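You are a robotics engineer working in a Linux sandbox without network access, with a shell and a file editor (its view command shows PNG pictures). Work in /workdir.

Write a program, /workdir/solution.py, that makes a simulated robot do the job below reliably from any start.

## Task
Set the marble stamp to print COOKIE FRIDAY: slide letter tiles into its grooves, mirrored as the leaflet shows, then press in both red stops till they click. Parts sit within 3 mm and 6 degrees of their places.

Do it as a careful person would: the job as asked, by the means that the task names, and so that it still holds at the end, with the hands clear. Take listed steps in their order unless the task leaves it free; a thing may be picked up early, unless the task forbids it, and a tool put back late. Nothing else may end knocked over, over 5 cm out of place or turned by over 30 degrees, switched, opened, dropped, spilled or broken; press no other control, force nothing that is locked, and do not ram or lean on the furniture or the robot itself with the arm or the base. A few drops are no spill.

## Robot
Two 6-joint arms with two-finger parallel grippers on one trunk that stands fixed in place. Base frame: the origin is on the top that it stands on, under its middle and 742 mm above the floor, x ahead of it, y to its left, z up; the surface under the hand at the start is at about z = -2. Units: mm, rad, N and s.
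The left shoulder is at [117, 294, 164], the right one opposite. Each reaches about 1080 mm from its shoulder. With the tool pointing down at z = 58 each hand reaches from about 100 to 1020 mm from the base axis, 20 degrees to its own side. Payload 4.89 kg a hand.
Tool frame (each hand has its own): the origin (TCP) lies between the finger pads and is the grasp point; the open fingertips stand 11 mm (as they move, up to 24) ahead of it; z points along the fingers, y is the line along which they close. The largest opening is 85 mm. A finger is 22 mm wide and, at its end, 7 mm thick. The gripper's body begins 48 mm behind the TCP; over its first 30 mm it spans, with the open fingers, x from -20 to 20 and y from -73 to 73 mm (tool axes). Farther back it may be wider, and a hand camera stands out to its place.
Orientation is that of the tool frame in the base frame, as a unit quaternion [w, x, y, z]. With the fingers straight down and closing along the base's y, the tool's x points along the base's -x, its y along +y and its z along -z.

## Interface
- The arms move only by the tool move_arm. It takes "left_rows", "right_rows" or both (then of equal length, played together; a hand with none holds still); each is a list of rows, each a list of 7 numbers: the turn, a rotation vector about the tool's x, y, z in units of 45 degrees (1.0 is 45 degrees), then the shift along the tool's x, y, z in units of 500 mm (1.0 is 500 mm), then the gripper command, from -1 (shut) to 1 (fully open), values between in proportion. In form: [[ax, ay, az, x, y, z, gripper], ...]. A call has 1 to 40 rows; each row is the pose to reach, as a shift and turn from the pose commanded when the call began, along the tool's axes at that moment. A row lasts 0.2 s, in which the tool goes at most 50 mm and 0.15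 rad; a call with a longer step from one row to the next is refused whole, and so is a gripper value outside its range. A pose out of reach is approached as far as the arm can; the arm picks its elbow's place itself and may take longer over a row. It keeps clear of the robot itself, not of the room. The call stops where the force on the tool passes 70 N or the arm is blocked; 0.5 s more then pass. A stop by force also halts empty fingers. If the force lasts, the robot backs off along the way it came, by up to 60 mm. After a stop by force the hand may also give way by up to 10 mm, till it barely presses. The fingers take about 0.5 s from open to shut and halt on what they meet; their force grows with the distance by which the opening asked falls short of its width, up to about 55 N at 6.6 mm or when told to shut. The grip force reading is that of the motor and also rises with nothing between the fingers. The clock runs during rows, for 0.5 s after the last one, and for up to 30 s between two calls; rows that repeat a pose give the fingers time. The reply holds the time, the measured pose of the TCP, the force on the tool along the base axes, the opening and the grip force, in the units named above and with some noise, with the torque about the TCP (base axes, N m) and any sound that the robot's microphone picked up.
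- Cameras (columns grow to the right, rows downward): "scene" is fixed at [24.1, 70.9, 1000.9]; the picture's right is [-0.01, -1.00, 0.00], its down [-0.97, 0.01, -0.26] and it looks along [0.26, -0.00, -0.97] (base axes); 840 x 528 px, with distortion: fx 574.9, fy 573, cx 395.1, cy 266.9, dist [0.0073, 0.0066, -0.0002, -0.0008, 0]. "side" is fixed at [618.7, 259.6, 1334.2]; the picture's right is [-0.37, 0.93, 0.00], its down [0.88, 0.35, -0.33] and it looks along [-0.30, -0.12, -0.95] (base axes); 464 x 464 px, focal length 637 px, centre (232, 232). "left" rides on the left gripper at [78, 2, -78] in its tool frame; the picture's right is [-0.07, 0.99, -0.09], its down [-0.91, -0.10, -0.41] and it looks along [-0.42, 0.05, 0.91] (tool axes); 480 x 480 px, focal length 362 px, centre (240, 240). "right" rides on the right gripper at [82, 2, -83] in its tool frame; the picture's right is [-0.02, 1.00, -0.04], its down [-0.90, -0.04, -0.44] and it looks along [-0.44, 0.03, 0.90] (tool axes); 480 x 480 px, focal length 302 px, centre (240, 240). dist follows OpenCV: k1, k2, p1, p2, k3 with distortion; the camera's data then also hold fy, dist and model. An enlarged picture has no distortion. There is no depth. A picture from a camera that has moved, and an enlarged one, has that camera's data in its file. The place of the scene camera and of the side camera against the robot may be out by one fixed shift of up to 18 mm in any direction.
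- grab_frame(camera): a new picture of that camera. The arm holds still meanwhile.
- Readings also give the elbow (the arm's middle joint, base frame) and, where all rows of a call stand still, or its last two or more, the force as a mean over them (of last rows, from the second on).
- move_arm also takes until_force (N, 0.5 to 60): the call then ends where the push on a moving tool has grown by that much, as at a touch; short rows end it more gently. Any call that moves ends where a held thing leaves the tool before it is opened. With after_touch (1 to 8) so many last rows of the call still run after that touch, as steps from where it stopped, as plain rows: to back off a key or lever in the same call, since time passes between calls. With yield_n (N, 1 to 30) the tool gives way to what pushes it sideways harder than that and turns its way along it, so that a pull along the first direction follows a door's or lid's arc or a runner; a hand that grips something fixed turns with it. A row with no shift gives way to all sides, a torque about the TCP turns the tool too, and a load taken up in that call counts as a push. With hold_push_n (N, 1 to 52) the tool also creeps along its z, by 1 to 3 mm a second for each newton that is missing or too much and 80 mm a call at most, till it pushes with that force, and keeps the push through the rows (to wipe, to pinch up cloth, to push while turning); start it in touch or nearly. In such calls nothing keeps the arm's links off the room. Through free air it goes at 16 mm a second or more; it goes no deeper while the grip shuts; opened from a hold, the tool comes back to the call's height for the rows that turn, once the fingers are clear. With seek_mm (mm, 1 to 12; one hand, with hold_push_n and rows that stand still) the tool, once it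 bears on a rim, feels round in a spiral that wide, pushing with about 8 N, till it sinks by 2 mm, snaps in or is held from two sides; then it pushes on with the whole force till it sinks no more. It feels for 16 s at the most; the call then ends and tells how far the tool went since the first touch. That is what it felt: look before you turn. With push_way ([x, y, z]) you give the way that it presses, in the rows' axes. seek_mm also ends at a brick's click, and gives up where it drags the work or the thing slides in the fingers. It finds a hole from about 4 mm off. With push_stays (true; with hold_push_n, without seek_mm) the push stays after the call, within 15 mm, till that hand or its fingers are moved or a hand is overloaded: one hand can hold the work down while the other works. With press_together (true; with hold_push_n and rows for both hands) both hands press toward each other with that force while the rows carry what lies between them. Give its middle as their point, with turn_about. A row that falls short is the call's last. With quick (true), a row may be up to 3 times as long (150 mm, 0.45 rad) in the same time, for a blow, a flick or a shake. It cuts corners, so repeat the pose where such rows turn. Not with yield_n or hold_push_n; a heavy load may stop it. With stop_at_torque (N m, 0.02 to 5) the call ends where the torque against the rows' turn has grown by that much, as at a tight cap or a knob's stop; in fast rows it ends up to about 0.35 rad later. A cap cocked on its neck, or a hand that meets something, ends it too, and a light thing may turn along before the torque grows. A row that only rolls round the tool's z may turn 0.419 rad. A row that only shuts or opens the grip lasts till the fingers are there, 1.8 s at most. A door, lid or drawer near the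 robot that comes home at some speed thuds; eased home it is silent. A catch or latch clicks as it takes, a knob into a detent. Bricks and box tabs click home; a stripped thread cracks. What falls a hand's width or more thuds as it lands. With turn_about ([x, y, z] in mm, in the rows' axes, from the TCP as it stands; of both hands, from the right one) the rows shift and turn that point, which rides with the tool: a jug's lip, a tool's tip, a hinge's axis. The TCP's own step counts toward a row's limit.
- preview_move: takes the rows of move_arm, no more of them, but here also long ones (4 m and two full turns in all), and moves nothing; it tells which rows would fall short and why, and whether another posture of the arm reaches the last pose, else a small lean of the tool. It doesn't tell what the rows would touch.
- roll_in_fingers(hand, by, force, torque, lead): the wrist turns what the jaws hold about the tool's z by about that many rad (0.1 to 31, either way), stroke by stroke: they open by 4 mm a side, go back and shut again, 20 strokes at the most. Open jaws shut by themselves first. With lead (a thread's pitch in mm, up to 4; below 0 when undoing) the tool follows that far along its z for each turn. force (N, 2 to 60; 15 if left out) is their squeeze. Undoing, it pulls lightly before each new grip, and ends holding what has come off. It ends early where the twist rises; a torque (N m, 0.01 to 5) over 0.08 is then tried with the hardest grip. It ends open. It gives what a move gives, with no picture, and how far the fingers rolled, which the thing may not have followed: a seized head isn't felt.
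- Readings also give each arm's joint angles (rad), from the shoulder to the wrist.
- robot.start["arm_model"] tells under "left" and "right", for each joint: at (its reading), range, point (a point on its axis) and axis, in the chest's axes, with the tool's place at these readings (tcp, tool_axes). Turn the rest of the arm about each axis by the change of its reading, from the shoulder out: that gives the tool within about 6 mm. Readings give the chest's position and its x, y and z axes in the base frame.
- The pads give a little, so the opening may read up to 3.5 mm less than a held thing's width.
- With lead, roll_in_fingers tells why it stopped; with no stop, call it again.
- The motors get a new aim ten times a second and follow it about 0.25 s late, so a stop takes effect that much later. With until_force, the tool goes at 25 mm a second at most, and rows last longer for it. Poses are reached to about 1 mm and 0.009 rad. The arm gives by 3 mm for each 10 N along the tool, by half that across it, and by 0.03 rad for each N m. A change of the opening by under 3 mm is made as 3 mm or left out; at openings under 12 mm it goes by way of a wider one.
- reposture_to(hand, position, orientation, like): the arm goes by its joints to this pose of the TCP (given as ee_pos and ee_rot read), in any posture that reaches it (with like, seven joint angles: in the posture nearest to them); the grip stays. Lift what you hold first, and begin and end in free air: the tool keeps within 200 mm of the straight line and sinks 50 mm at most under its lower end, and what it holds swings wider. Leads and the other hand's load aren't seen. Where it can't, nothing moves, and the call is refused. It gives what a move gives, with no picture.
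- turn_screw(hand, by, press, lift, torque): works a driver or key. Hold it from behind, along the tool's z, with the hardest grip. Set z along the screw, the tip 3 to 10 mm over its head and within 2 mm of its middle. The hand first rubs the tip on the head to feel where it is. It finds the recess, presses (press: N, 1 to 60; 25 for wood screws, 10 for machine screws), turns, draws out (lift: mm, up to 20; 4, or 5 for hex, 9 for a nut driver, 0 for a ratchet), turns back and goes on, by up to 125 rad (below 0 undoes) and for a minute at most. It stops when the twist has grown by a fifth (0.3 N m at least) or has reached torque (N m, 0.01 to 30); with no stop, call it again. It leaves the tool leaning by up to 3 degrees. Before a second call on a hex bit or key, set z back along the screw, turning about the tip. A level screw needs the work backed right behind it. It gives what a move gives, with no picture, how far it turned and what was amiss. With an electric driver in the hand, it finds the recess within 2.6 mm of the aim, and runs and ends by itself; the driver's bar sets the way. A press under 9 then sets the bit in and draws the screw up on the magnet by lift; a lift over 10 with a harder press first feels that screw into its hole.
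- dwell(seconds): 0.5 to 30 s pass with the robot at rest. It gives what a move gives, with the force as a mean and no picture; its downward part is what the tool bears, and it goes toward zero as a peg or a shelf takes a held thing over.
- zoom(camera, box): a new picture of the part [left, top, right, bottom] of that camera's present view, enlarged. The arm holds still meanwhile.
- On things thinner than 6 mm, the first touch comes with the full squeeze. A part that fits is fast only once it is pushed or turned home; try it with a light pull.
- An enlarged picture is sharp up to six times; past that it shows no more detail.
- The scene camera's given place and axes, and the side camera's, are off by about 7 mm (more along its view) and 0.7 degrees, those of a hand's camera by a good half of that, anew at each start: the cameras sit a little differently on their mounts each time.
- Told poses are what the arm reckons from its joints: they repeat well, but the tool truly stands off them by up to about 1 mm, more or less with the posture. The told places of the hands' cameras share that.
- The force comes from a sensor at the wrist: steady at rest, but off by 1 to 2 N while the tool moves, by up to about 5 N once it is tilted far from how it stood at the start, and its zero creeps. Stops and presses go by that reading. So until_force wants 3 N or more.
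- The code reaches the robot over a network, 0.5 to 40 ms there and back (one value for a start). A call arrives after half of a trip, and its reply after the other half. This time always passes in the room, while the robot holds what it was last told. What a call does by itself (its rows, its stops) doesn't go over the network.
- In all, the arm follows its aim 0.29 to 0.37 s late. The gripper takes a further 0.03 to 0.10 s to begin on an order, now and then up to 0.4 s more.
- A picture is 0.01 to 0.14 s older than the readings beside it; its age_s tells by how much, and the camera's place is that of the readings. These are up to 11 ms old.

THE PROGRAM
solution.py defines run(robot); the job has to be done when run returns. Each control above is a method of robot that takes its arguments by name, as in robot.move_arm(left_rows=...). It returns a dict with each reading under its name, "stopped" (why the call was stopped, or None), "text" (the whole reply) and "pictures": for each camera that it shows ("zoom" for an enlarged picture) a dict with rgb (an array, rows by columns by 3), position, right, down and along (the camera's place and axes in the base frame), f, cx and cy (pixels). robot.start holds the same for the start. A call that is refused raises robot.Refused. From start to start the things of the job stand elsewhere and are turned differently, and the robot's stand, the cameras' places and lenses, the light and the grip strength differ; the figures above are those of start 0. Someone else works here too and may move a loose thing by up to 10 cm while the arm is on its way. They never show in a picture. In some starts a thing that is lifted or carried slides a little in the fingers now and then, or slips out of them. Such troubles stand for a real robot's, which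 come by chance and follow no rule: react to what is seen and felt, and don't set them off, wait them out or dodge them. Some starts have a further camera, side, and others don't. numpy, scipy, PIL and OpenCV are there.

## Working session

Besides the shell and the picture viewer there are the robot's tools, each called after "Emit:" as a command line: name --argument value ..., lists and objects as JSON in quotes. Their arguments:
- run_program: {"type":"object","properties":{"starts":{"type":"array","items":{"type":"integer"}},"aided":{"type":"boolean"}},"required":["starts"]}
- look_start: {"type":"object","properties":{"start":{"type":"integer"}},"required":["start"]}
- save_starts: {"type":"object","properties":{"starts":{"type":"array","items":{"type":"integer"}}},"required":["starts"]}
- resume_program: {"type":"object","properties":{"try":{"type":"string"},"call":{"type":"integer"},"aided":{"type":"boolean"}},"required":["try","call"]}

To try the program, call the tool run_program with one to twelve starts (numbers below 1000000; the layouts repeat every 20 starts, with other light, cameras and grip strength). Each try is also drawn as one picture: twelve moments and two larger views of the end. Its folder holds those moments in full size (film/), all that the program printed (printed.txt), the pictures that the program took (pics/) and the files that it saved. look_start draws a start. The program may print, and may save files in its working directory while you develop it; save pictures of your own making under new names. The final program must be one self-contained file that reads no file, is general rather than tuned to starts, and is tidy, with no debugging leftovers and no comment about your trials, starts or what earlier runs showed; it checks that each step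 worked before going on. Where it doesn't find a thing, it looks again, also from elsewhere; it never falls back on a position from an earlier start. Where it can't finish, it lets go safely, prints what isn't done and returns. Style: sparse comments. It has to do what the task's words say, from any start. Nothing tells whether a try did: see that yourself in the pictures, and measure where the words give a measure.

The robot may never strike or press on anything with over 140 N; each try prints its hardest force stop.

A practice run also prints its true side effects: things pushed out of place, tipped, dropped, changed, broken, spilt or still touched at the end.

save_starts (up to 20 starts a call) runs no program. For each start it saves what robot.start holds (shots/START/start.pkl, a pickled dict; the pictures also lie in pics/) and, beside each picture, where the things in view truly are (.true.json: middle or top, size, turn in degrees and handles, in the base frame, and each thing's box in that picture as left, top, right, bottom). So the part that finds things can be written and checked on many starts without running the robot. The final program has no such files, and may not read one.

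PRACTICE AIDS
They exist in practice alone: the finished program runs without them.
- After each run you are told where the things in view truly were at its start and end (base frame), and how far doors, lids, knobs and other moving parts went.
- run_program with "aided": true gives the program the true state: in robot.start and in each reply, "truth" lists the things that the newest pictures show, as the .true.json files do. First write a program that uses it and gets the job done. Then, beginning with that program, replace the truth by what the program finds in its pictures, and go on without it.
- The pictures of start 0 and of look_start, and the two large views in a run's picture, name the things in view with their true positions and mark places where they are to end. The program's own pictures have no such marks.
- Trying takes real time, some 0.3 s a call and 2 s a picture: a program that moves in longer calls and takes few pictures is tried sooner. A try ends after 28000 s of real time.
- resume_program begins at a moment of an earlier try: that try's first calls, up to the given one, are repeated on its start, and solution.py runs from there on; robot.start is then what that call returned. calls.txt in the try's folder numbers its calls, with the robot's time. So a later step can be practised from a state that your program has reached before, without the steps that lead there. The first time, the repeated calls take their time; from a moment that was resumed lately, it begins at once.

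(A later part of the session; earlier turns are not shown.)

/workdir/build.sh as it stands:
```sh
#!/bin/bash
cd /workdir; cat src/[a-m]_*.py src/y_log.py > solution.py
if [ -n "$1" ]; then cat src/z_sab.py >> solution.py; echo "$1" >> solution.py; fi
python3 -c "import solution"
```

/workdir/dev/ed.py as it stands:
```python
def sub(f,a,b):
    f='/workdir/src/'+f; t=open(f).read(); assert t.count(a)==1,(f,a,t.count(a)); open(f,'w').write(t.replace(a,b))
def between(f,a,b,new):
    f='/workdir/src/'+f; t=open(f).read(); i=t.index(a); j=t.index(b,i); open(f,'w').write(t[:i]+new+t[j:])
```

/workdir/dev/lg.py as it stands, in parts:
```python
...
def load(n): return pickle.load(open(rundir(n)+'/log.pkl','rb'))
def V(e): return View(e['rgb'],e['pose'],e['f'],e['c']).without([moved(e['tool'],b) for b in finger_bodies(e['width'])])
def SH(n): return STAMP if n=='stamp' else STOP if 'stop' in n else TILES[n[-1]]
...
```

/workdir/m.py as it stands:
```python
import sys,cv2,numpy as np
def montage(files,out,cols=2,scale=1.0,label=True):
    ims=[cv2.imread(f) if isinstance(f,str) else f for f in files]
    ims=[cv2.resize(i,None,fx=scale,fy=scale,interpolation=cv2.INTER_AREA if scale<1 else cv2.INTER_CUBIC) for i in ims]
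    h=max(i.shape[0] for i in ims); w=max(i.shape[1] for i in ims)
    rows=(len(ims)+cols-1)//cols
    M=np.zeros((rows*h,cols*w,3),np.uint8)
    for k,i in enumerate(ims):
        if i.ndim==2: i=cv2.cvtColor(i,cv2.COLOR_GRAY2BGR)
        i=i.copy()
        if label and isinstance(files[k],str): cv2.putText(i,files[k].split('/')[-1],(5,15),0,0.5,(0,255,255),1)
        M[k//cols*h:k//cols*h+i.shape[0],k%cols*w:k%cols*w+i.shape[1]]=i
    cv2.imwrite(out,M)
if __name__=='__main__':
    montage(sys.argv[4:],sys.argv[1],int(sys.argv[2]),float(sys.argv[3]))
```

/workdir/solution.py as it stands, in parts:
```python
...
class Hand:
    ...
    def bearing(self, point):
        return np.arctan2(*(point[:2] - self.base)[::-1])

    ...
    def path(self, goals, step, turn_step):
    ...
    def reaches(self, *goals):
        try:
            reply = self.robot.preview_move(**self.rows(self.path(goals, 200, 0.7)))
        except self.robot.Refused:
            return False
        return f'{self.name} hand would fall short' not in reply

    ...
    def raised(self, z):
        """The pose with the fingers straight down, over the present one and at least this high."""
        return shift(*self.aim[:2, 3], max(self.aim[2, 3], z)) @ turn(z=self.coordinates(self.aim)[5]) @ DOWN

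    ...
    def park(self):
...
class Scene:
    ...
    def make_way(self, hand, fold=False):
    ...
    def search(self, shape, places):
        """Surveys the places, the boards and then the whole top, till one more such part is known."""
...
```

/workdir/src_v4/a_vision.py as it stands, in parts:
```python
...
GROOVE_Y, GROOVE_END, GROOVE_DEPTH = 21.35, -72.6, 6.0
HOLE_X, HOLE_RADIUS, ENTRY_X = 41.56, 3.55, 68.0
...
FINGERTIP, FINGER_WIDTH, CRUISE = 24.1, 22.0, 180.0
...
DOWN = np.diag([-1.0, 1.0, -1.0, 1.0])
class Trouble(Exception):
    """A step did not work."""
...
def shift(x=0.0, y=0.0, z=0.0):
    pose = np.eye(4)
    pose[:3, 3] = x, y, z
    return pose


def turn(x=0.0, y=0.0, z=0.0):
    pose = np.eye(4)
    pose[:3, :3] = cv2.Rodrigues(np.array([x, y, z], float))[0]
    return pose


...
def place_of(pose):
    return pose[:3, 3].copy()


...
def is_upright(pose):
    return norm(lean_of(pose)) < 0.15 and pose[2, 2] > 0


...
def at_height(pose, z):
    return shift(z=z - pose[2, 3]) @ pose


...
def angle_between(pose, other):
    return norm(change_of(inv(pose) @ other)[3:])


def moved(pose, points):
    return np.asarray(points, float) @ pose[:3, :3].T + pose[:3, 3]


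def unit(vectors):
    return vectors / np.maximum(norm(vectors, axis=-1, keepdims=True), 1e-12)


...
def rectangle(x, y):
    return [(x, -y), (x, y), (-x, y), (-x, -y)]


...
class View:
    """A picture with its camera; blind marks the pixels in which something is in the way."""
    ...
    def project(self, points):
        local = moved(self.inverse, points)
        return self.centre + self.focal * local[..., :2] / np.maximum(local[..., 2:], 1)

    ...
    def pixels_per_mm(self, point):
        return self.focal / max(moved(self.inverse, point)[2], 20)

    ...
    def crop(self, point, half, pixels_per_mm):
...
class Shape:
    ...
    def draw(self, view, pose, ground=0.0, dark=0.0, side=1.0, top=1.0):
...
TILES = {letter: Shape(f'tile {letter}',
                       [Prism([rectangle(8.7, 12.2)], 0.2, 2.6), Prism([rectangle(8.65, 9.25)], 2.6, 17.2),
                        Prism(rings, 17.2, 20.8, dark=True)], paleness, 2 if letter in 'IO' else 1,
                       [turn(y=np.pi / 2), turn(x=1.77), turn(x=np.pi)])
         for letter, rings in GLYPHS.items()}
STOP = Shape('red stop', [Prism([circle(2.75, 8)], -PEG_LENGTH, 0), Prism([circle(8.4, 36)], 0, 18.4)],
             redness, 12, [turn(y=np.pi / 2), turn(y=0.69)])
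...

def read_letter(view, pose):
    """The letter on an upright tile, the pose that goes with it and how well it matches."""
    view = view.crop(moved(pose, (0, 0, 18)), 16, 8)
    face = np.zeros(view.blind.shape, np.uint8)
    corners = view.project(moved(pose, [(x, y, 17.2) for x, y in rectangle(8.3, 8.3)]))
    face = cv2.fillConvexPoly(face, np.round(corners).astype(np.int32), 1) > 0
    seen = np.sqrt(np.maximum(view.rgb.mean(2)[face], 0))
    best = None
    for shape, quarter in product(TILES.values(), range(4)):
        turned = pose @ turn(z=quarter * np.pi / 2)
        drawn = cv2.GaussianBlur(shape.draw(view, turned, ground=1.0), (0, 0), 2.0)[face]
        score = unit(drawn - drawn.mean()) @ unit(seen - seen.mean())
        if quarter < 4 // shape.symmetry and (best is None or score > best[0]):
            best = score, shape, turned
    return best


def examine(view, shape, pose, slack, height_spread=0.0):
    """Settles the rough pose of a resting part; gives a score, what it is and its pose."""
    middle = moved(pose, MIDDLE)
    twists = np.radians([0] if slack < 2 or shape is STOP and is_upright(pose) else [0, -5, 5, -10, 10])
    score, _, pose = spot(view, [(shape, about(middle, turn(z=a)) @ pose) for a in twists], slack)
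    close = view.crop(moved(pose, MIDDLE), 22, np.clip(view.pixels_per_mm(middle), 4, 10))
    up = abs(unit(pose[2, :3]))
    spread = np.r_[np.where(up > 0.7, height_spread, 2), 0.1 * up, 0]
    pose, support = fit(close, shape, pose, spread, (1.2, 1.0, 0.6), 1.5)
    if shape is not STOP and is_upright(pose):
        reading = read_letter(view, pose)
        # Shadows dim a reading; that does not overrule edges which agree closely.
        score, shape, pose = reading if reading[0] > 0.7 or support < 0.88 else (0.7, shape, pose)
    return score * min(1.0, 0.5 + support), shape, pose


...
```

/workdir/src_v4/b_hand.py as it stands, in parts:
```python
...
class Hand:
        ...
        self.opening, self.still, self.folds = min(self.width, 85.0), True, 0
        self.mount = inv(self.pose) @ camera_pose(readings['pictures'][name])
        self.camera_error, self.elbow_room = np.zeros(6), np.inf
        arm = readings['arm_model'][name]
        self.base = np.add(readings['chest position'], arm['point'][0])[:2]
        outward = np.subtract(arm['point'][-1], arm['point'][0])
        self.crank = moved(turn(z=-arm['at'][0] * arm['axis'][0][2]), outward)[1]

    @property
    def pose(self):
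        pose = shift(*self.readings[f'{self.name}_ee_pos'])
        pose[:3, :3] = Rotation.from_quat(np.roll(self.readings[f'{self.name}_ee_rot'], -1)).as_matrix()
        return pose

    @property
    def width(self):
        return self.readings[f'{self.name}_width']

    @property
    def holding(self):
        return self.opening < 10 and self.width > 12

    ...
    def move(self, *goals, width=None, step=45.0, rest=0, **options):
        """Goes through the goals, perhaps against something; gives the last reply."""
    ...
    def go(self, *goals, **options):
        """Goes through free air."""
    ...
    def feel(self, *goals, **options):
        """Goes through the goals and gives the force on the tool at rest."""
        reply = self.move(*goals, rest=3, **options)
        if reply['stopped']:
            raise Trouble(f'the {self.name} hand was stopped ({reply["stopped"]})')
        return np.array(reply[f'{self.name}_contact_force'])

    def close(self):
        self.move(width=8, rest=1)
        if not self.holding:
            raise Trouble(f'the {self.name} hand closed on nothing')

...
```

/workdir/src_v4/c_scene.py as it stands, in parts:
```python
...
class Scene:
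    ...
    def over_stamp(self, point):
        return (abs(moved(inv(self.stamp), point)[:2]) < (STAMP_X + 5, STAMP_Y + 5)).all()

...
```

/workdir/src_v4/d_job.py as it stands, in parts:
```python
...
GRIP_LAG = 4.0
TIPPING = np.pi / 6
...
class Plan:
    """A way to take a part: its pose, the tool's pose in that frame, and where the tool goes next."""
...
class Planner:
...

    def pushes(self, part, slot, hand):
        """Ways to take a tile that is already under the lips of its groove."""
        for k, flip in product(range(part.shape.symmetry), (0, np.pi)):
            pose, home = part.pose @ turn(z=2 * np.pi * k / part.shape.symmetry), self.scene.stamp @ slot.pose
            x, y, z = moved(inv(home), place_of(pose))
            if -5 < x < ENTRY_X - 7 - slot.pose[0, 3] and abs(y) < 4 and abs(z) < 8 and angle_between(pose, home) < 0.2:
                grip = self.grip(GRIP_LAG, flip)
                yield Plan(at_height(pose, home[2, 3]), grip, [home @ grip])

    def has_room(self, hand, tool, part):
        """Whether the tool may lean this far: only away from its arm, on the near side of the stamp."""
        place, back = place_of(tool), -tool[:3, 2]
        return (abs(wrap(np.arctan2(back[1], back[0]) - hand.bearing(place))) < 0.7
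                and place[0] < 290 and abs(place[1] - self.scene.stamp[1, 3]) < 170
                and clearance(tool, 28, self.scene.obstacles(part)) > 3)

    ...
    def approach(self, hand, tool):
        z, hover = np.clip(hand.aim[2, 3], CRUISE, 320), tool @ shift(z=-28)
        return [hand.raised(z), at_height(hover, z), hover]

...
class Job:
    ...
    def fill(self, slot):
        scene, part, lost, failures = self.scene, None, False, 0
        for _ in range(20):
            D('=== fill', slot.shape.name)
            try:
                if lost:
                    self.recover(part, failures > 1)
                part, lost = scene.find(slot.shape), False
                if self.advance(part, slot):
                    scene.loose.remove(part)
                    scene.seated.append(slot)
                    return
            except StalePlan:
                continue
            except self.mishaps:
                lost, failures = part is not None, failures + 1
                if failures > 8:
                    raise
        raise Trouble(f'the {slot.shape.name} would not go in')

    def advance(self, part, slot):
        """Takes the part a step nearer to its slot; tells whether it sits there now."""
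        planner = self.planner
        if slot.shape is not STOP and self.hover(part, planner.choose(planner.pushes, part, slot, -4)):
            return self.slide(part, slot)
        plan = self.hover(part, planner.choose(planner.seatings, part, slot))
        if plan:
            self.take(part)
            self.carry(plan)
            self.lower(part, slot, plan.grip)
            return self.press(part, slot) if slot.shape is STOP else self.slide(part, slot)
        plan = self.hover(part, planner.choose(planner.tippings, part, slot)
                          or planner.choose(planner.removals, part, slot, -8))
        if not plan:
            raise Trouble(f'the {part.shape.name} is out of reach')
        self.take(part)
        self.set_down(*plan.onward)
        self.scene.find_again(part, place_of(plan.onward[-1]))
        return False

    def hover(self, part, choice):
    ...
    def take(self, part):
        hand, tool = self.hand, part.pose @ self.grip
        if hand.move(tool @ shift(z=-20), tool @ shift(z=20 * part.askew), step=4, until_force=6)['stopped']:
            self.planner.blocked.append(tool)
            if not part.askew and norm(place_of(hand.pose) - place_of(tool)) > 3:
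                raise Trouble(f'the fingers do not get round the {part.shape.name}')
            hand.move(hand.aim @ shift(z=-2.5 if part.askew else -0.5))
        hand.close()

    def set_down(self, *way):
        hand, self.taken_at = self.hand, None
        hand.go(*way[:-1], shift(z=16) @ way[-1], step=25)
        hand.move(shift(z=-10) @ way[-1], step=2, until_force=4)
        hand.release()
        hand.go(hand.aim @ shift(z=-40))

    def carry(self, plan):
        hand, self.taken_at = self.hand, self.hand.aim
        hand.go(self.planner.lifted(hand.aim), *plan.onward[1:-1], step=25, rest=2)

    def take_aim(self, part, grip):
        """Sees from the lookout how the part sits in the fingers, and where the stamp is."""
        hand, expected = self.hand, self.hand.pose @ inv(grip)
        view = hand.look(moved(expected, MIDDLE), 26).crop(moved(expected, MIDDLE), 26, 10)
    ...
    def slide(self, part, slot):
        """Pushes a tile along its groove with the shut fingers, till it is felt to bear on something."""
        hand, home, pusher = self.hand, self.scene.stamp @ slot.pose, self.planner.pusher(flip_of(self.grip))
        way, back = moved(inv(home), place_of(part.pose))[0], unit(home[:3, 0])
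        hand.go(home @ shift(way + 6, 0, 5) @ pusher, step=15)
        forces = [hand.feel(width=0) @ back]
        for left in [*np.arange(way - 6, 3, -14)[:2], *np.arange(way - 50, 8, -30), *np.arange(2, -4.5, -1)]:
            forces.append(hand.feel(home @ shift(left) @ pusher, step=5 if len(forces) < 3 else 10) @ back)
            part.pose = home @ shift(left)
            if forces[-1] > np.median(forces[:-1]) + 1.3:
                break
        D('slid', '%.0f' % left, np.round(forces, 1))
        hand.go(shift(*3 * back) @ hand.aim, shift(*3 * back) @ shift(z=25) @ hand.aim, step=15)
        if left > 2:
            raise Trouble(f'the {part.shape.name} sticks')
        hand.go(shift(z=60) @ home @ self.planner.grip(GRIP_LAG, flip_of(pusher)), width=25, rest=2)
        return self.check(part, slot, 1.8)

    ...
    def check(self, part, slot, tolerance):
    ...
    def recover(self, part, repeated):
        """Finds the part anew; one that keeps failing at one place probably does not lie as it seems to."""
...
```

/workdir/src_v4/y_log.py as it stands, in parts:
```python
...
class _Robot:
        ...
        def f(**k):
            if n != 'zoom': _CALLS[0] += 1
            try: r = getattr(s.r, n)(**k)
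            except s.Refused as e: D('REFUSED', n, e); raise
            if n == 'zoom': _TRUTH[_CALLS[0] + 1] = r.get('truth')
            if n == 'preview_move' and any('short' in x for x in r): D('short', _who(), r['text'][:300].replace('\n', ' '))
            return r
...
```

View /workdir/runs/021_start108/film.png

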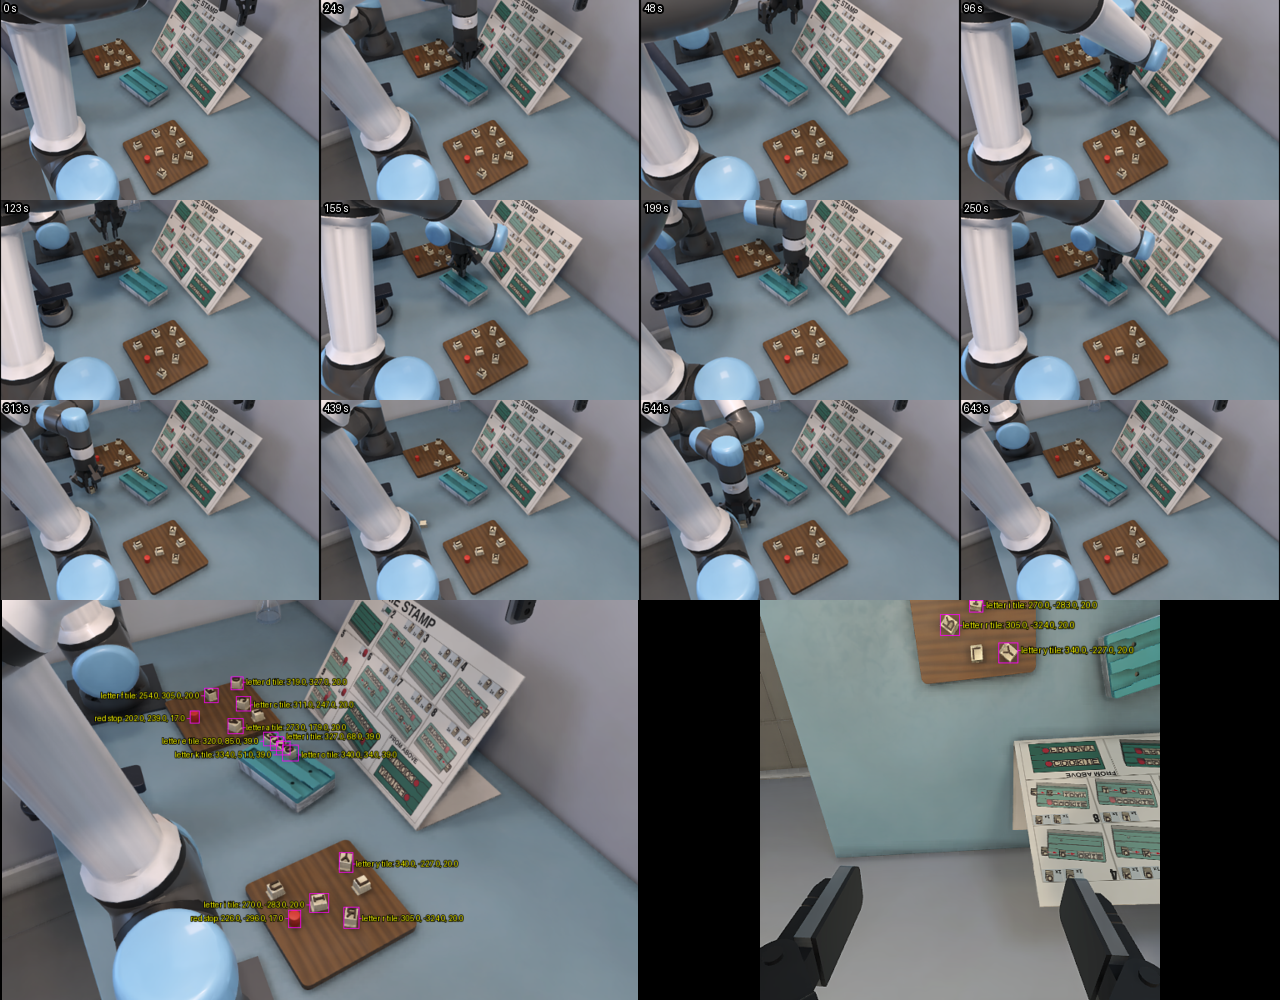

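```bash
cd /workdir && awk -F'[][]' '($2>=187 && $2<=189) || ($2>=202 && $2<=203)' runs/021_start108/trace.txt | cut -c1-220; echo; awk -F'[][]' '($2>=170 && $2<=176) || ($2>=190 && $2<=193)' runs/021_start119/trace.txt | grep -v note| cut -c1-260; grep -E "note.*tile O" runs/021_start119/trace.txt | cut -c1-100; echo;  awk -F'[][]' '($2>=282 && $2<=284)' runs/021_start101/trace.txt | cut -c1-220;  grep -E "note.*tile D" runs/021_start101/trace.txt | cut -c1-100; cat dev/lg.py
```

```text
[187] plan seatings left cost 0.1 [ 1.9  0.  31.5] False lean 0.00
[188] mv l hover<advance t 263.0 [266.3 262.3  70.4] e [-0.04 -0.27  0.18] [-3. -1. -1.] F [-0.3, 0.0, -0.2] M [0.01, -0.03, 0.0] w 24.8  
[189] fit 34 confirm<hover tile O sup 1.00 d [-0.05 -0.16  0.58] [ 0.   0.  -0.1] -> [266.1 263.8   9.8] -68.1
[189] exam confirm<hover tile D 0.71 [266.1  263.85   9.84] yaw 111.92 s 1.0519 lean [0. 0.]
[189] TROUBLE confirm<hover the tile O is not where it was
[189] === fill tile O
[202] mv l hover<advance t 281.5 [266.5 262.5  70.4] e [-0.33 -0.46 -0.32] [-6. -1. -0.] F [0.1, 0.0, -0.1] M [0.0, 0.03, 0.02] w 26.0  
[203] fit 39 confirm<hover tile O sup 1.00 d [-0.18 -0.06  0.47] [0.  0.  0.3] -> [265.9 264.    9.7] -68.1
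[203] exam confirm<hover tile D 0.71 [265.88 263.96   9.73] yaw 111.92 s 1.0519 lean [0. 0.]
[203] TROUBLE confirm<hover the tile O is not where it was
[203] === fill tile O

[170] short choose<advance left hand would fall short: row 5 (row 5: the arm would meet the other arm; short by 6.0 mm and 0.017 rad; another posture of the arm reaches the last pose)
[171] short choose<advance left hand would fall short: row 5, 6 (row 5: the arm would meet the other arm; short by 10.0 mm and 0.035 rad; another posture of the arm reaches the last pose)
[172] plan seatings left cost 0.3 [-5.   0.  32.5] False lean 0.00
[173] mv l hover<advance t 252.1 [ 269.5 -348.3   65.8] e [   2.02   -2.52 -254.78] [  1.   3. -11.] F [0.1, 0.0, -0.2] M [0.0, 0.01, 0.01] w 25.0  
[173] TROUBLE hover<advance the left hand did not get there (None)
[173] === fill tile O
[174] mv l let_go<recover t 253.4 [ 269.6 -345.1  320.6] e [0.57 0.57 0.3 ] [-1. -3. -2.] F [0.4, 0.2, -0.1] M [-0.03, 0.05, 0.01] w 25.0  
[175] mv l let_go<recover t 254.3 [ 269.5 -345.2  360.6] e [0.52 0.4  0.7 ] [-1. -3. -2.] F [0.1, 0.5, -0.2] M [-0.07, -0.01, 0.01] w 25.0  
[176] short park<make_way left hand would fall short: row 2 (row 2: the arm would meet the other arm; short by 83.0 mm and 0.314 rad; another posture of the arm reaches the last pose)
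[190] short choose<advance left hand would fall short: row 5, 6 (row 5: the arm would meet the other arm; short by 9.0 mm and 0.035 rad; another posture of the arm reaches the last pose)
[191] plan seatings left cost 0.3 [-5.   0.  32.5] False lean 0.00
[192] mv l hover<advance t 280.6 [ 269.7 -348.4   65.8] e [ 0.08  0.35 -0.38] [ 2.  1. -5.] F [0.4, 0.1, 0.2] M [-0.02, 0.03, 0.01] w 25.0  
[193] fit 38 confirm<hover tile O sup 0.22 d [ 1.83 -1.51  0.07] [ 0.   0.  -0.5] -> [ 271.2 -349.3    5.2] -153.7
[193] exam confirm<hover tile L 0.17 [ 271.17 -349.29    5.22] yaw 116.30 s 1.0061 lean [0. 0.]
[193] TROUBLE confirm<hover the tile O is not where it was
[193] === fill tile O
[52] note [ 299. -329.   15.] 0.94 tile O [ 299.8 -328.2   15.3] 0.0 True
[52] note [ 265. -353.   15.] 0.94 tile O [ 265.5 -351.3   15.3] 0.0 True
[186] note [ 267. -353.   15.] 0.95 tile O [ 265.7 -351.4   17.1] 0.0 True
[206] note [ 323. -343.   15.] 0.95 tile O [ 322.7 -341.9   15.5] 0.0 True

[282] plan seatings right cost 0.1 [ 2.1  0.  33.4] False lean 0.00
[283] mv r hover<advance t 426.6 [ 365.1 -223.2   69.6] e [ 0.14  0.59 -0.51] [-0.  3.  3.] F [0.3, 0.0, 0.2] M [-0.01, 0.04, 0.0] w 24.9  
[284] fit 50 confirm<hover tile D sup 0.00 d [0. 0. 0.] [0. 0. 0.] -> [ 353.4 -222.     9.3] 106.8
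[284] exam confirm<hover tile U 0.12 [ 353.39 -222.04    9.34] yaw 16.80 s 0.9648 lean [0. 0.]
[284] TROUBLE confirm<hover the tile D is not where it was
[284] === fill tile D
[53] note [ 363. -227.   19.] 0.91 tile D [ 365.3 -225.2   20.9] 0.0 True
[295] note [ 448. -162.   19.] 0.51 tile D [ 443.8 -164.8   13.8] 180.0 True
[295] note [ 273. -203.   19.] 0.92 tile D [ 273.1 -201.2   20.7] 0.0 True
import sys,pickle,glob,time; sys.path[:0]=['.','src']
import numpy as np
np.set_printoptions(suppress=True,linewidth=200)
exec(''.join(open(f).read() for f in sorted(glob.glob('src/[a-m]_*.py'))))
from m import montage
def S(p): return '%s yaw %.2f s %.4f lean %s'%(place_of(p).round(2),np.degrees(heading(p)),scale_of(p),np.degrees(lean_of(p))[:2].round(1))
def rundir(n): return glob.glob('runs/%03d_start%s'%(int(str(n).split('/')[0]),(str(n).split('/')+['*'])[1]))[0]
def load(n): return pickle.load(open(rundir(n)+'/log.pkl','rb'))
def V(e): return View(e['rgb'],e['pose'],e['f'],e['c']).without([moved(e['tool'],b) for b in finger_bodies(e['width'])])
def SH(n): return STAMP if n=='stamp' else STOP if 'stop' in n else TILES[n[-1]]
def over(v,items,txt=''):
    im=np.clip(v.rgb,0,255).astype(np.uint8)[:,:,::-1].copy()
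    cs,_=cv2.findContours(v.blind,1,1); cv2.drawContours(im,cs,-1,(255,0,255),1)
    for sh,pose in items:
        d=sh.edges(v,pose); q=v.project(moved(pose,d[:,:3]))
        for q in q[v.shows(q)]: cv2.circle(im,tuple(int(a) for a in np.round(q*16)),10,(0,0,255) if sh is not STOP else (0,255,0),-1,cv2.LINE_AA,4)
    cv2.putText(im,txt,(3,16),0,.6,(0,255,255),2); return im
if __name__=='__main__':
    L=load(sys.argv[1]); ims=[]
    idx=eval('np.r_[%s]'%sys.argv[2]) if sys.argv[2][0] in '-0123456789' else [i for i,e in enumerate(L) if sys.argv[2] in e['who']]
    for i in idx:
        if i>=len(L): break
        e=L[i]; F=e['fits']; v=V(e)
        st=[f for f in F if f['name']=='stamp']; F=[f for f in F if f['name']!='stamp']+([max(st,key=lambda f:f['support'])] if st else [])
        if F and F[-1]['blind'].size*8==v.blind.size: v.blind=np.unpackbits(F[-1]['blind']).reshape(v.blind.shape)
        ims.append(over(v,[(SH(f['name']),f['pose']) for f in F],'%d %s %s'%(i%len(L),e['who'][:12],' '.join('%s %.2f'%(f['name'][-1],f['support']) for f in F[-2:]))))
    montage(ims,'v/a.png',int(sys.argv[3]) if len(sys.argv)>3 else 4,float(sys.argv[4]) if len(sys.argv)>4 else .7)
```

```bash
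cd /workdir && export OMP_NUM_THREADS=1 && cat > dev/t9.py <<'E'
from lg import *
L=load('21/108'); e=L[34]; f=e['fits'][0]; v=V(e)
c=v.crop(moved(f['pose'],(0,0,18)),16,12)
ims=[np.clip(c.rgb,0,255).astype(np.uint8)[:,:,::-1].copy()]
for sh,p in ((TILES['O'],f['pose']),(TILES['D'],f['pose']@turn(z=np.pi))):
    ims.append(cv2.cvtColor((255*sh.draw(c,p,ground=.5)).astype(np.uint8),cv2.COLOR_GRAY2BGR))
montage(ims,'v/a.png',3,1)
E
PYTHONPATH=dev python3 dev/t9.py
```

```text
Traceback (most recent call last):
  File "/workdir/dev/t9.py", line 1, in <module>
    from lg import *
  File "/workdir/dev/lg.py", line 4, in <module>
    exec(''.join(open(f).read() for f in sorted(glob.glob('src/[a-m]_*.py'))))
    ~~~~^^^^^^^^^^^^^^^^^^^^^^^^^^^^^^^^^^^^^^^^^^^^^^^^^^^^^^^^^^^^^^^^^^^^^^
  File "<string>", line 9, in <module>
ModuleNotFoundError: No module named 'cv2'
```

View /workdir/v/a.png

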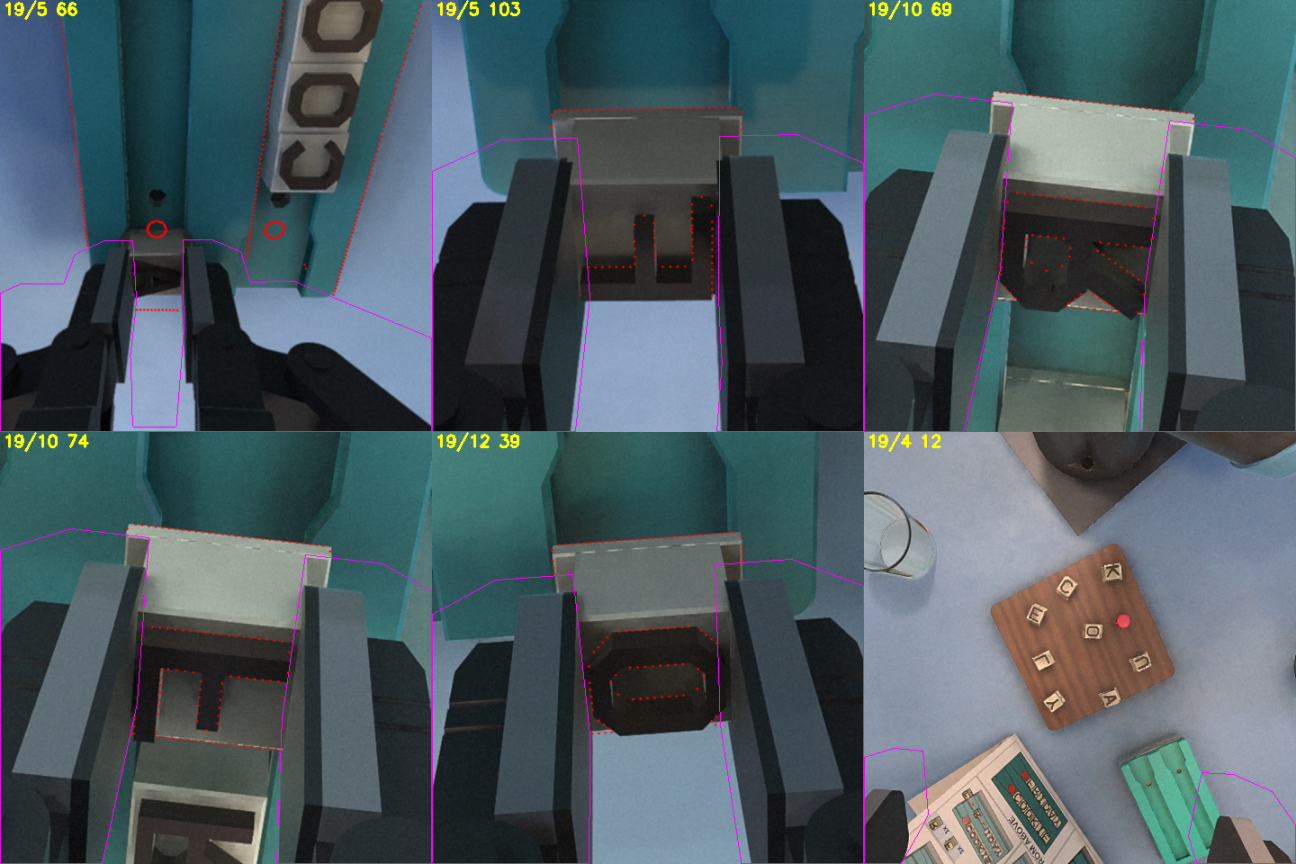

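```bash
cd /workdir && export OMP_NUM_THREADS=1 && python3 dev/t9.py && nproc
```

```text
1
```

View /workdir/v/a.png

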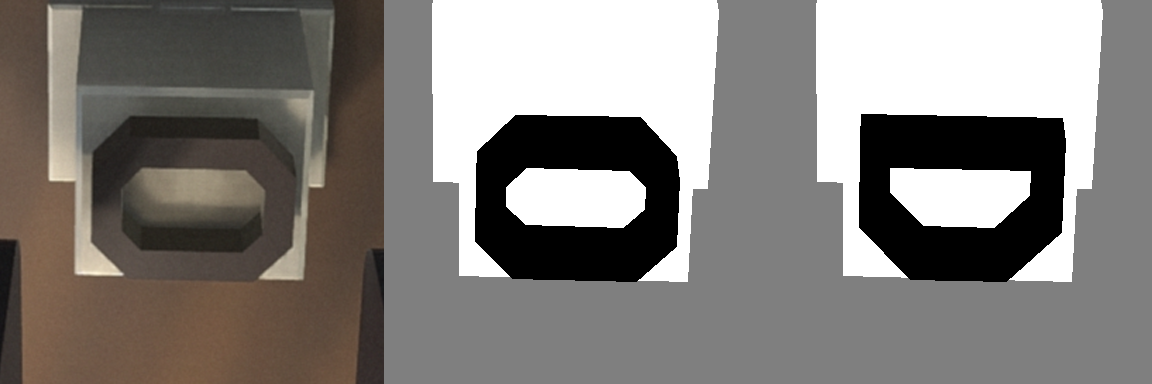

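```bash
cd /workdir && export OMP_NUM_THREADS=1 && cat > dev/t9.py <<'E'
from lg import *
import os
data=[]
for d in sorted(glob.glob('runs/02[01]_*')+glob.glob('runs/019_start1*')+glob.glob('runs/018_*')):
    L=pickle.load(open(d+'/log.pkl','rb'))
    for i,e in enumerate(L):
        seen=set()
        for f in e['fits']:
            if not f['name'].startswith('tile') or not is_upright(f['pose']) or f['support']<0.6: continue
            k=f['who'].split('<')[0]
            if k not in('confirm','misfit','identify'): continue
            key=tuple((place_of(f['pose'])/8).round())
            if key in seen: continue
            seen.add(key)
            v=V(e); c=v.crop(moved(f['pose'],(0,0,18)),16,8)
            r=read_letter(v,f['pose'])
            sh,pose=(r[1],r[2]) if k=='identify' else (SH(f['name']),f['pose'])
            if k=='identify' and r[0]<0.7: continue
            data.append(dict(d=d[5:],i=i,k=k,rgb=c.rgb.clip(0,255).astype(np.uint8),cam=(c.pose,c.focal,c.centre),blind=c.blind,name=sh.name,pose=pose,sup=f['support'],ppm=v.pixels_per_mm(place_of(pose))))
pickle.dump(data,open('v/letters.pkl','wb')); print(len(data))
E
time python3 dev/t9.py
cat > dev/t10.py <<'E'
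from lg import *
data=pickle.load(open('v/letters.pkl','rb'))
def grad(a,b):
    a=cv2.GaussianBlur(a,(0,0),b); return np.dstack([cv2.Sobel(a,-1,1,0),cv2.Sobel(a,-1,0,1)])/8
res={}
for x in data:
    v=View(x['rgb'],*x['cam'],x['blind']); pose=x['pose']
    face=np.zeros(v.blind.shape,np.uint8)
    face=cv2.fillConvexPoly(face,np.round(v.project(moved(pose,[(a,b,17.2) for a,b in rectangle(8.3,8.3)]))).astype(np.int32),1)>0
    g=v.rgb.mean(2); s0=np.sqrt(g[face]); s0=unit(s0-s0.mean())
    G=grad(np.log(g+10),1.5)[face]; m=norm(G,axis=1,keepdims=True)
    G2=grad(np.sqrt(g),2)[face]
    feats={'glog':unit(G.ravel()),'gsat':unit((G/(m+np.percentile(m,85))).ravel()),'gsqrt':unit(G2.ravel())}
    sc={k:[] for k in ['old',*feats,'mix']}; lab=[]
    for sh,q in product(TILES.values(),range(4)):
        if q>=4//sh.symmetry: continue
        dr=sh.draw(v,pose@turn(z=q*np.pi/2),ground=1.0)
        d0=cv2.GaussianBlur(dr,(0,0),2)[face]; sc['old'].append(unit(d0-d0.mean())@s0)
        dg=unit(grad(dr,2.5)[face].ravel())
        for k in feats: sc[k].append(dg@feats[k])
        sc['mix'].append((sc['old'][-1]+sc['glog'][-1])/2)
        lab.append(sh.name==x['name'] and q==0)
    lab=np.array(lab)
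    for k in sc:
        s=np.array(sc[k]); res.setdefault((x['k'],k),[]).append((s[lab][0],s[lab][0]-s[~lab].max(),x['d'],x['i'],x['name'][-1],round(x['sup'],2)))
for k,r in sorted(res.items()):
    a=np.array([q[:2] for q in r]); print(k,len(a),'score',np.percentile(a[:,0],[0,1,10,50]).round(2),'margin',np.percentile(a[:,1],[0,1,10,50]).round(3),[q[2:] for q in sorted(r,key=lambda q:q[1])[:2]])
E
time python3 dev/t10.py
```

```text
1635
('confirm', 'glog') 297 score [0.39 0.51 0.72 0.83] margin [-0.008  0.049  0.073  0.23 ] [('021_start102', 60, 'R', np.float64(0.95)), ('018_start2', 73, 'R', np.float64(1.0))]
('confirm', 'gsat') 297 score [0.4  0.5  0.69 0.81] margin [-0.003  0.05   0.084  0.207] [('021_start102', 60, 'R', np.float64(0.95)), ('019_start11', 73, 'R', np.float64(0.99))]
('confirm', 'gsqrt') 297 score [0.43 0.55 0.75 0.85] margin [-0.022  0.044  0.068  0.224] [('021_start102', 60, 'R', np.float64(0.95)), ('018_start2', 73, 'R', np.float64(1.0))]
('confirm', 'mix') 297 score [0.43 0.53 0.75 0.85] margin [-0.041  0.04   0.116  0.202] [('021_start102', 60, 'R', np.float64(0.95)), ('018_start2', 73, 'R', np.float64(1.0))]
('confirm', 'old') 297 score [0.44 0.55 0.75 0.88] margin [-0.074 -0.019  0.072  0.164] [('021_start102', 60, 'R', np.float64(0.95)), ('020_start7', 30, 'O', np.float64(0.99))]
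('identify', 'glog') 867 score [0.48 0.69 0.76 0.83] margin [-0.098  0.071  0.096  0.242] [('021_start108', 73, 'U', np.float64(0.8)), ('021_start108', 87, 'U', np.float64(0.78))]
('identify', 'gsat') 867 score [0.5  0.68 0.74 0.8 ] margin [-0.057  0.075  0.097  0.23 ] [('021_start108', 72, 'U', np.float64(0.69)), ('021_start108', 73, 'U', np.float64(0.8))]
('identify', 'gsqrt') 867 score [0.5  0.69 0.78 0.85] margin [-0.096  0.07   0.098  0.249] [('021_start108', 73, 'U', np.float64(0.8)), ('021_start108', 87, 'U', np.float64(0.78))]
('identify', 'mix') 867 score [0.61 0.77 0.83 0.88] margin [-0.01   0.086  0.115  0.235] [('021_start108', 73, 'U', np.float64(0.8)), ('021_start108', 87, 'U', np.float64(0.78))]
('identify', 'old') 867 score [0.73 0.82 0.87 0.92] margin [0.046 0.075 0.119 0.221] [('021_start102', 17, 'O', np.float64(0.94)), ('021_start101', 17, 'O', np.float64(0.77))]
('misfit', 'glog') 471 score [0.46 0.61 0.74 0.84] margin [0.049 0.075 0.096 0.239] [('020_start16', 87, 'F', np.float64(0.69)), ('019_start1', 86, 'O', np.float64(0.72))]
('misfit', 'gsat') 471 score [0.46 0.62 0.71 0.82] margin [0.043 0.079 0.1   0.23 ] [('020_start16', 87, 'F', np.float64(0.69)), ('021_start106', 21, 'E', np.float64(0.66))]
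('misfit', 'gsqrt') 471 score [0.47 0.68 0.78 0.86] margin [0.054 0.071 0.093 0.249] [('020_start16', 87, 'F', np.float64(0.69)), ('019_start1', 86, 'O', np.float64(0.72))]
('misfit', 'mix') 471 score [0.53 0.7  0.78 0.88] margin [0.071 0.095 0.112 0.212] [('020_start16', 87, 'F', np.float64(0.69)), ('021_start110', 74, 'O', np.float64(0.68))]
('misfit', 'old') 471 score [0.6  0.73 0.84 0.91] margin [0.049 0.06  0.116 0.179] [('019_start11', 62, 'D', np.float64(0.61)), ('019_start11', 42, 'O', np.float64(0.6))]
real	0m43.094s
user	0m38.542s
sys	0m1.540s

real	1m18.658s
user	1m17.997s
sys	0m0.631s
```

```bash
cd /workdir && export OMP_NUM_THREADS=1 && cat > dev/t11.py <<'E'
from lg import *
data=pickle.load(open('v/letters.pkl','rb'))
W=[('021_start102',60,'R'),('018_start2',73,'R'),('020_start7',30,'O'),('021_start108',73,'U'),('021_start108',87,'U'),('021_start108',72,'U')]
ims=[x['rgb'][:,:,::-1].copy() for w in W for x in data if (x['d'],x['i'],x['name'][-1])==w]
montage(ims,'v/a.png',6,.8)
E
python3 dev/t11.py
```

```text
(no output)
```

View /workdir/v/a.png

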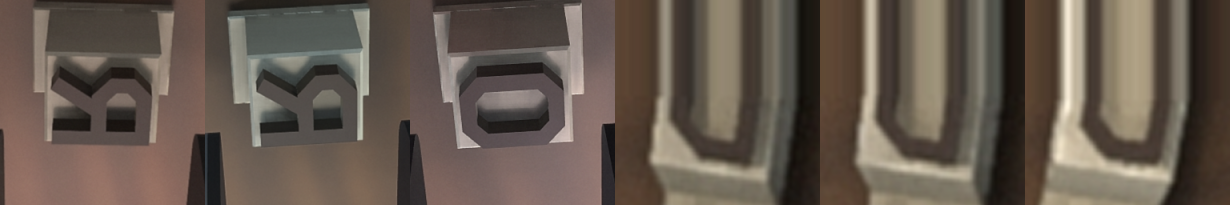

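```bash
cd /workdir && cat > dev/e1.py <<'E'
from ed import sub, between
f='d_job.py'
sub(f,"""        hand.go(home @ shift(way + 6, 0, 5) @ pusher, step=15)
        forces = [hand.feel(width=0) @ back]
""","""        hand.go(home @ shift(way + 7, 0, 5) @ pusher, step=15)
        hand.move(width=0, rest=1)
        # The force reading depends on the way of the last move, so its zero is taken after a step forward.
        forces = [hand.feel(home @ shift(way + 3, 0, 3) @ pusher) @ back]
""")
sub(f,"""        planner = self.planner
        if slot.shape is not STOP and self.hover(""","""        planner, home = self.planner, moved(self.scene.stamp, slot.middle)
        if slot.shape is STOP and self.hand.clicked and norm(part.middle - home) < 6:
            return self.check(part, slot, 3)
        if slot.shape is not STOP and self.hover(""")
between(f,'''    def pushes(self''','''    def has_room(''','''    def pushes(self, part, slot, hand):
        """Ways to come down on a tile that already stands in its groove."""
        farthest = (HOLE_X if part.askew else ENTRY_X + 6) - slot.pose[0, 3]
        for k, flip in product(range(part.shape.symmetry), (0, np.pi)):
            pose, home = part.pose @ turn(z=2 * np.pi * k / part.shape.symmetry), self.scene.stamp @ slot.pose
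            x, y, z = moved(inv(home), place_of(pose))
            if -5 < x < farthest and abs(y) < 4 and abs(z) < 3.5 and angle_between(pose, home) < 0.2:
                grip = self.grip(GRIP_LAG, flip)
                yield Plan(at_height(pose, home[2, 3]), grip, [home @ grip])

''')
sub(f,"""        hand, tool = self.hand, part.pose @ self.grip
        if hand.move(tool @ shift(z=-20)""","""        hand, tool, free = self.hand, part.pose @ self.grip, self.hand.force
        if hand.move(tool @ shift(z=-20)""")
sub(f,"""        hand.close()

""","""        hand.close()
        if self.scene.over_stamp(part.middle):
            self.loosen(part, free)

    def loosen(self, part, free):
        \"\"\"Draws a part from under the lips of a groove, and makes sure that the stamp does not come along.\"\"\"
        hand, stamp = self.hand, self.scene.stamp
        x, _, z = moved(inv(stamp), place_of(part.pose))
        if part.shape is not STOP and is_upright(part.pose) and z < -GROOVE_DEPTH / 2:
            hand.move(shift(*np.clip(ENTRY_X + 2 - x, 0, 25) * stamp[:3, 0]) @ hand.aim, step=4)
        low = hand.aim
        if (free - hand.feel(shift(z=10) @ low, step=3))[2] > 2.5:
            hand.move(low, step=3)
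            raise Trouble(f'the {part.shape.name} is fast in the stamp')

""")
sub(f,"self.recover(part, failures > 1)","self.recover(part, failures % 2 == 0)")
f='b_hand.py'
sub(f,"""    @property
    def holding(self):""","""    @property
    def force(self):
        return np.array(self.readings[f'{self.name}_contact_force'])

    @property
    def holding(self):""")
sub(f,"        return np.array(reply[f'{self.name}_contact_force'])","        return self.force")
f='a_vision.py'
between(f,'def read_letter(','def examine(','''def read_letter(view, pose):
    """How well the best letter matches an upright tile, that letter and the pose that goes with it."""
    view = view.crop(moved(pose, (0, 0, 18)), 12, 8)
    face = np.zeros(view.blind.shape, np.uint8)
    corners = view.project(moved(pose, [(x, y, 17.2) for x, y in rectangle(8.3, 8.3)]))
    face = cv2.fillConvexPoly(face, np.round(corners).astype(np.int32), 1) > 0

    def marks(picture, blur):
        picture = cv2.GaussianBlur(picture, (0, 0), blur)
        slopes = np.concatenate([slope[face] for slope in np.gradient(picture)])
        return np.r_[unit(picture[face] - picture[face].mean()), unit(slopes)] / np.sqrt(2)

    seen = marks(np.sqrt(np.maximum(view.rgb.mean(2), 0)), 1.6) * (view.blind[face] == 0).mean()
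    options = [(shape, pose @ turn(z=quarter * np.pi / 2))
               for shape in TILES.values() for quarter in range(4 // shape.symmetry)]
    scores = [seen @ marks(shape.draw(view, turned, ground=1.0), 2.3) for shape, turned in options]
    return (max(scores), *options[np.argmax(scores)])


''')
E
python3 dev/e1.py && cat dev/ed.py && cat > dev/t10.py <<'E'
from lg import *
data=pickle.load(open('v/letters.pkl','rb')); res={}
for x in data:
    v=View(x['rgb'],*x['cam'],x['blind']); r=read_letter(v,x['pose'])
    ok=r[1].name==x['name'] and angle_between(r[2],x['pose'])<.1
    res.setdefault(x['k'],[]).append(r[0])
    if not ok or r[0]<.6: print(x['k'],x['d'],x['i'],x['name'],r[1].name,round(r[0],2),round(x['sup'],2))
for k in res: print(k,np.percentile(res[k],[0,1,10,50]).round(2))
E
OMP_NUM_THREADS=1 python3 dev/t10.py; grep -n "def read_letter" -A22 src/a_vision.py | tail -6; grep -n "def has_room" -B3 -A1 src/d_job.py
```

```text
def sub(f,a,b):
    f='/workdir/src/'+f; t=open(f).read(); assert t.count(a)==1,(f,a,t.count(a)); open(f,'w').write(t.replace(a,b))
def between(f,a,b,new):
    f='/workdir/src/'+f; t=open(f).read(); i=t.index(a); j=t.index(b,i); open(f,'w').write(t[:i]+new+t[j:])
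confirm 018_start13 18 tile E tile E 0.52 0.95
confirm 018_start2 73 tile R tile R 0.56 1.0
confirm 019_start11 73 tile R tile R 0.57 0.99
misfit 020_start16 87 tile F tile F 0.54 0.69
confirm 020_start17 58 tile R tile R 0.56 0.99
confirm 020_start4 30 tile O tile O 0.58 1.0
confirm 020_start7 30 tile O tile O 0.57 0.99
confirm 021_start102 60 tile R tile U 0.49 0.95
identify 021_start108 72 tile U tile D 0.34 0.69
identify 021_start108 73 tile U tile D 0.39 0.8
identify 021_start108 86 tile U tile U 0.4 0.77
identify 021_start108 87 tile U tile D 0.41 0.78
confirm 021_start109 18 tile E tile E 0.55 0.99
identify [0.34 0.78 0.83 0.88]
confirm [0.49 0.56 0.75 0.86]
misfit [0.54 0.72 0.8  0.88]
487-
488-
489-def examine(view, shape, pose, slack, height_spread=0.0):
490-    """Settles the rough pose of a resting part; gives a score, what it is and its pose."""
491-    middle = moved(pose, MIDDLE)
492-    twists = np.radians([0] if slack < 2 or shape is STOP and is_upright(pose) else [0, -5, 5, -10, 10])
109-                grip = self.grip(GRIP_LAG, flip)
110-                yield Plan(at_height(pose, home[2, 3]), grip, [home @ grip])
111-
112:    def has_room(self, hand, tool, part):
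113-        """Whether the tool may lean this far: only away from its arm, on the near side of the stamp."""
```

```bash
cd /workdir && cat > dev/e1.py <<'E'
from ed import sub, between
between('a_vision.py','        reading = read_letter(view, pose)','    return score * min(1.0','''        # Glare dims a reading; that does not overrule edges which agree closely.
        score, shape, pose = max(read_letter(view, pose), (support - 0.3, shape, pose), key=lambda item: item[0])
''')
E
python3 dev/e1.py && ./build.sh && cat >> solution.py <<'E'

def run(robot):
    job = Job(robot)
    for h in job.hands: h.go(h.raised(340))
    for h in job.hands[::-1]: h.park()
    for h in job.hands:
        print(h.name, h.base.round(), round(h.crank))
        h.go(shift(300, 60 * h.side, 300) @ DOWN)
        for x in range(280, 99, -45):
            line = ''
            for y in range(160, -201, -40):
                place = np.array([x, y * h.side, 5.0]); c = ''
                for swing in (-0.35, 0, 0.35):
                    frame = shift(*place) @ turn(z=h.bearing(place) + swing * h.side)
                    a, b = [frame @ turn(y=lean) @ shift(z=FINGERTIP + 3) @ DOWN for lean in (np.pi / 2 - TIPPING, -TIPPING)]
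                    ok = h.reaches(*job.planner.approach(h, a), a, shift(z=25) @ a, shift(z=25) @ b, b)
                    c += '#' if ok else '.'
                line += c + ' '
            print('%4d' % x, line)
        h.park()
E
grep -n "self.grip(2, np.pi, TIPPING" src/d_job.py
```

```text
91:                pose, grip = part.pose @ twist, self.grip(2, np.pi, TIPPING)
125:            grip = self.grip(2, np.pi, TIPPING, twist @ turn(y=tilt - np.pi / 2))
```

Emit:
run_program --starts '[108]' --aided true

```text
start 108: the program ran to its end; ended at 17 s after 308 calls; force stops 0; side effects: none; picture: runs/022_start108/film.png
truly, at the start (base frame, mm): letter e tile middle [345.0, -330.0, 20.0], turned -126.0 degrees; letter i tile middle [270.0, -283.0, 20.0], turned -98.0 degrees; letter k tile middle [248.0, -353.0, 20.0], turned -150.0 degrees; letter o tile middle [266.0, 264.0, 20.0], turned 112.0 degrees; letter o tile middle [286.0, -215.0, 20.0], turned -167.0 degrees; letter c tile middle [311.0, 247.0, 20.0], turned 43.0 degrees; letter y tile middle [340.0, -227.0, 20.0], turned 147.0 degrees; letter a tile middle [273.0, 179.0, 20.0], turned -143.0 degrees; letter d tile middle [319.0, 327.0, 20.0], turned 62.0 degrees; letter i tile middle [228.0, 172.0, 20.0], turned -19.0 degrees; letter r tile middle [305.0, -324.0, 20.0], turned -31.0 degrees; letter f tile middle [254.0, 305.0, 20.0], turned -166.0 degrees; red stop middle [202.0, 239.0, 17.0], turned 100.0 degrees; red stop middle [226.0, -296.0, 17.0], turned -166.0 degrees; cookie stamp leaflet middle [561.0, 25.0, 129.0], turned -84.0 degrees; bud vase middle [497.0, 633.0, 65.0], turned -65.0 degrees
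truly, at the end (base frame, mm): letter e tile middle [345.0, -330.0, 20.0], turned -126.0 degrees; letter i tile middle [270.0, -283.0, 20.0], turned -98.0 degrees; letter k tile middle [248.0, -353.0, 20.0], turned -150.0 degrees; letter o tile middle [266.0, 264.0, 20.0], turned 112.0 degrees; letter o tile middle [286.0, -215.0, 20.0], turned -167.0 degrees; letter c tile middle [311.0, 247.0, 20.0], turned 43.0 degrees; letter y tile middle [340.0, -227.0, 20.0], turned 147.0 degrees; letter a tile middle [273.0, 179.0, 20.0], turned -143.0 degrees; letter d tile middle [319.0, 327.0, 20.0], turned 62.0 degrees; letter i tile middle [228.0, 172.0, 20.0], turned -19.0 degrees; letter r tile middle [305.0, -324.0, 20.0], turned -31.0 degrees; letter f tile middle [254.0, 305.0, 20.0], turned -166.0 degrees; red stop middle [202.0, 239.0, 17.0], turned 100.0 degrees; red stop middle [226.0, -296.0, 17.0], turned -166.0 degrees
left [ 60. 420.] -134
 280 ... ... #.# ### #.# ... ... ... ... ... 
 235 ... ... ... ### ### #.. ... ... ... ... 
 190 ... ... ... #.# .## .## ... ... ... ... 
 145 ... ... ... ... .## .## ..# ... ... ... 
 100 ... ... ... ... ... ... ... ... ... ... 
right [  60. -420.] 134
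 280 ... ... #.# ### #.# ... ... ... ... ... 
 235 ... ... ... ### ### #.. ... ... ... ... 
 190 ... ... ... #.# .## .## ... ... ... ... 
 145 ... ... ... ... .## .## ..# ... ... ... 
 100 ... ... ... ... ... ... ... ... ... ...
```

```bash
cd /workdir && ./build.sh && cat >> solution.py <<'E'

def run(robot):
    import re
    job = Job(robot)
    for h in job.hands: h.go(h.raised(340))
    for h in job.hands[::-1]: h.park()
    h = job.hands[0]; why = {}
    for fold in (0, 1):
        if fold: job.scene.make_way(h, True)
        h.go(shift(300, 60 * h.side, 300) @ DOWN)
        for x in range(280, 99, -45):
            line = ''
            for y in range(100, -141, -30):
                place = np.array([x, y * h.side, 5.0]); c = ''
                for swing in (-0.35, 0, 0.35):
                    frame = shift(*place) @ turn(z=h.bearing(place) + swing * h.side)
                    a, b = [frame @ turn(y=lean) @ shift(z=FINGERTIP) @ DOWN for lean in (np.pi / 2 - TIPPING, -TIPPING)]
                    rows = h.rows(h.path([*job.planner.approach(h, a), a, shift(z=25) @ a, shift(z=25) @ b, b], 200, .7))
                    r = robot.preview_move(**rows); t = r.get('left hand would fall short')
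                    if t is None: c += '#'
                    else:
                        m = re.search(r'\(row (\d+): ([^;]*)', str(t)); k = (int(m[1]) - len(rows['left_rows']), m[2])
                        c += why.setdefault(k, chr(97 + len(why)))
                line += c + ' '
            print('%4d' % x, line)
    print(why)
E
```

```text
(no output)
```

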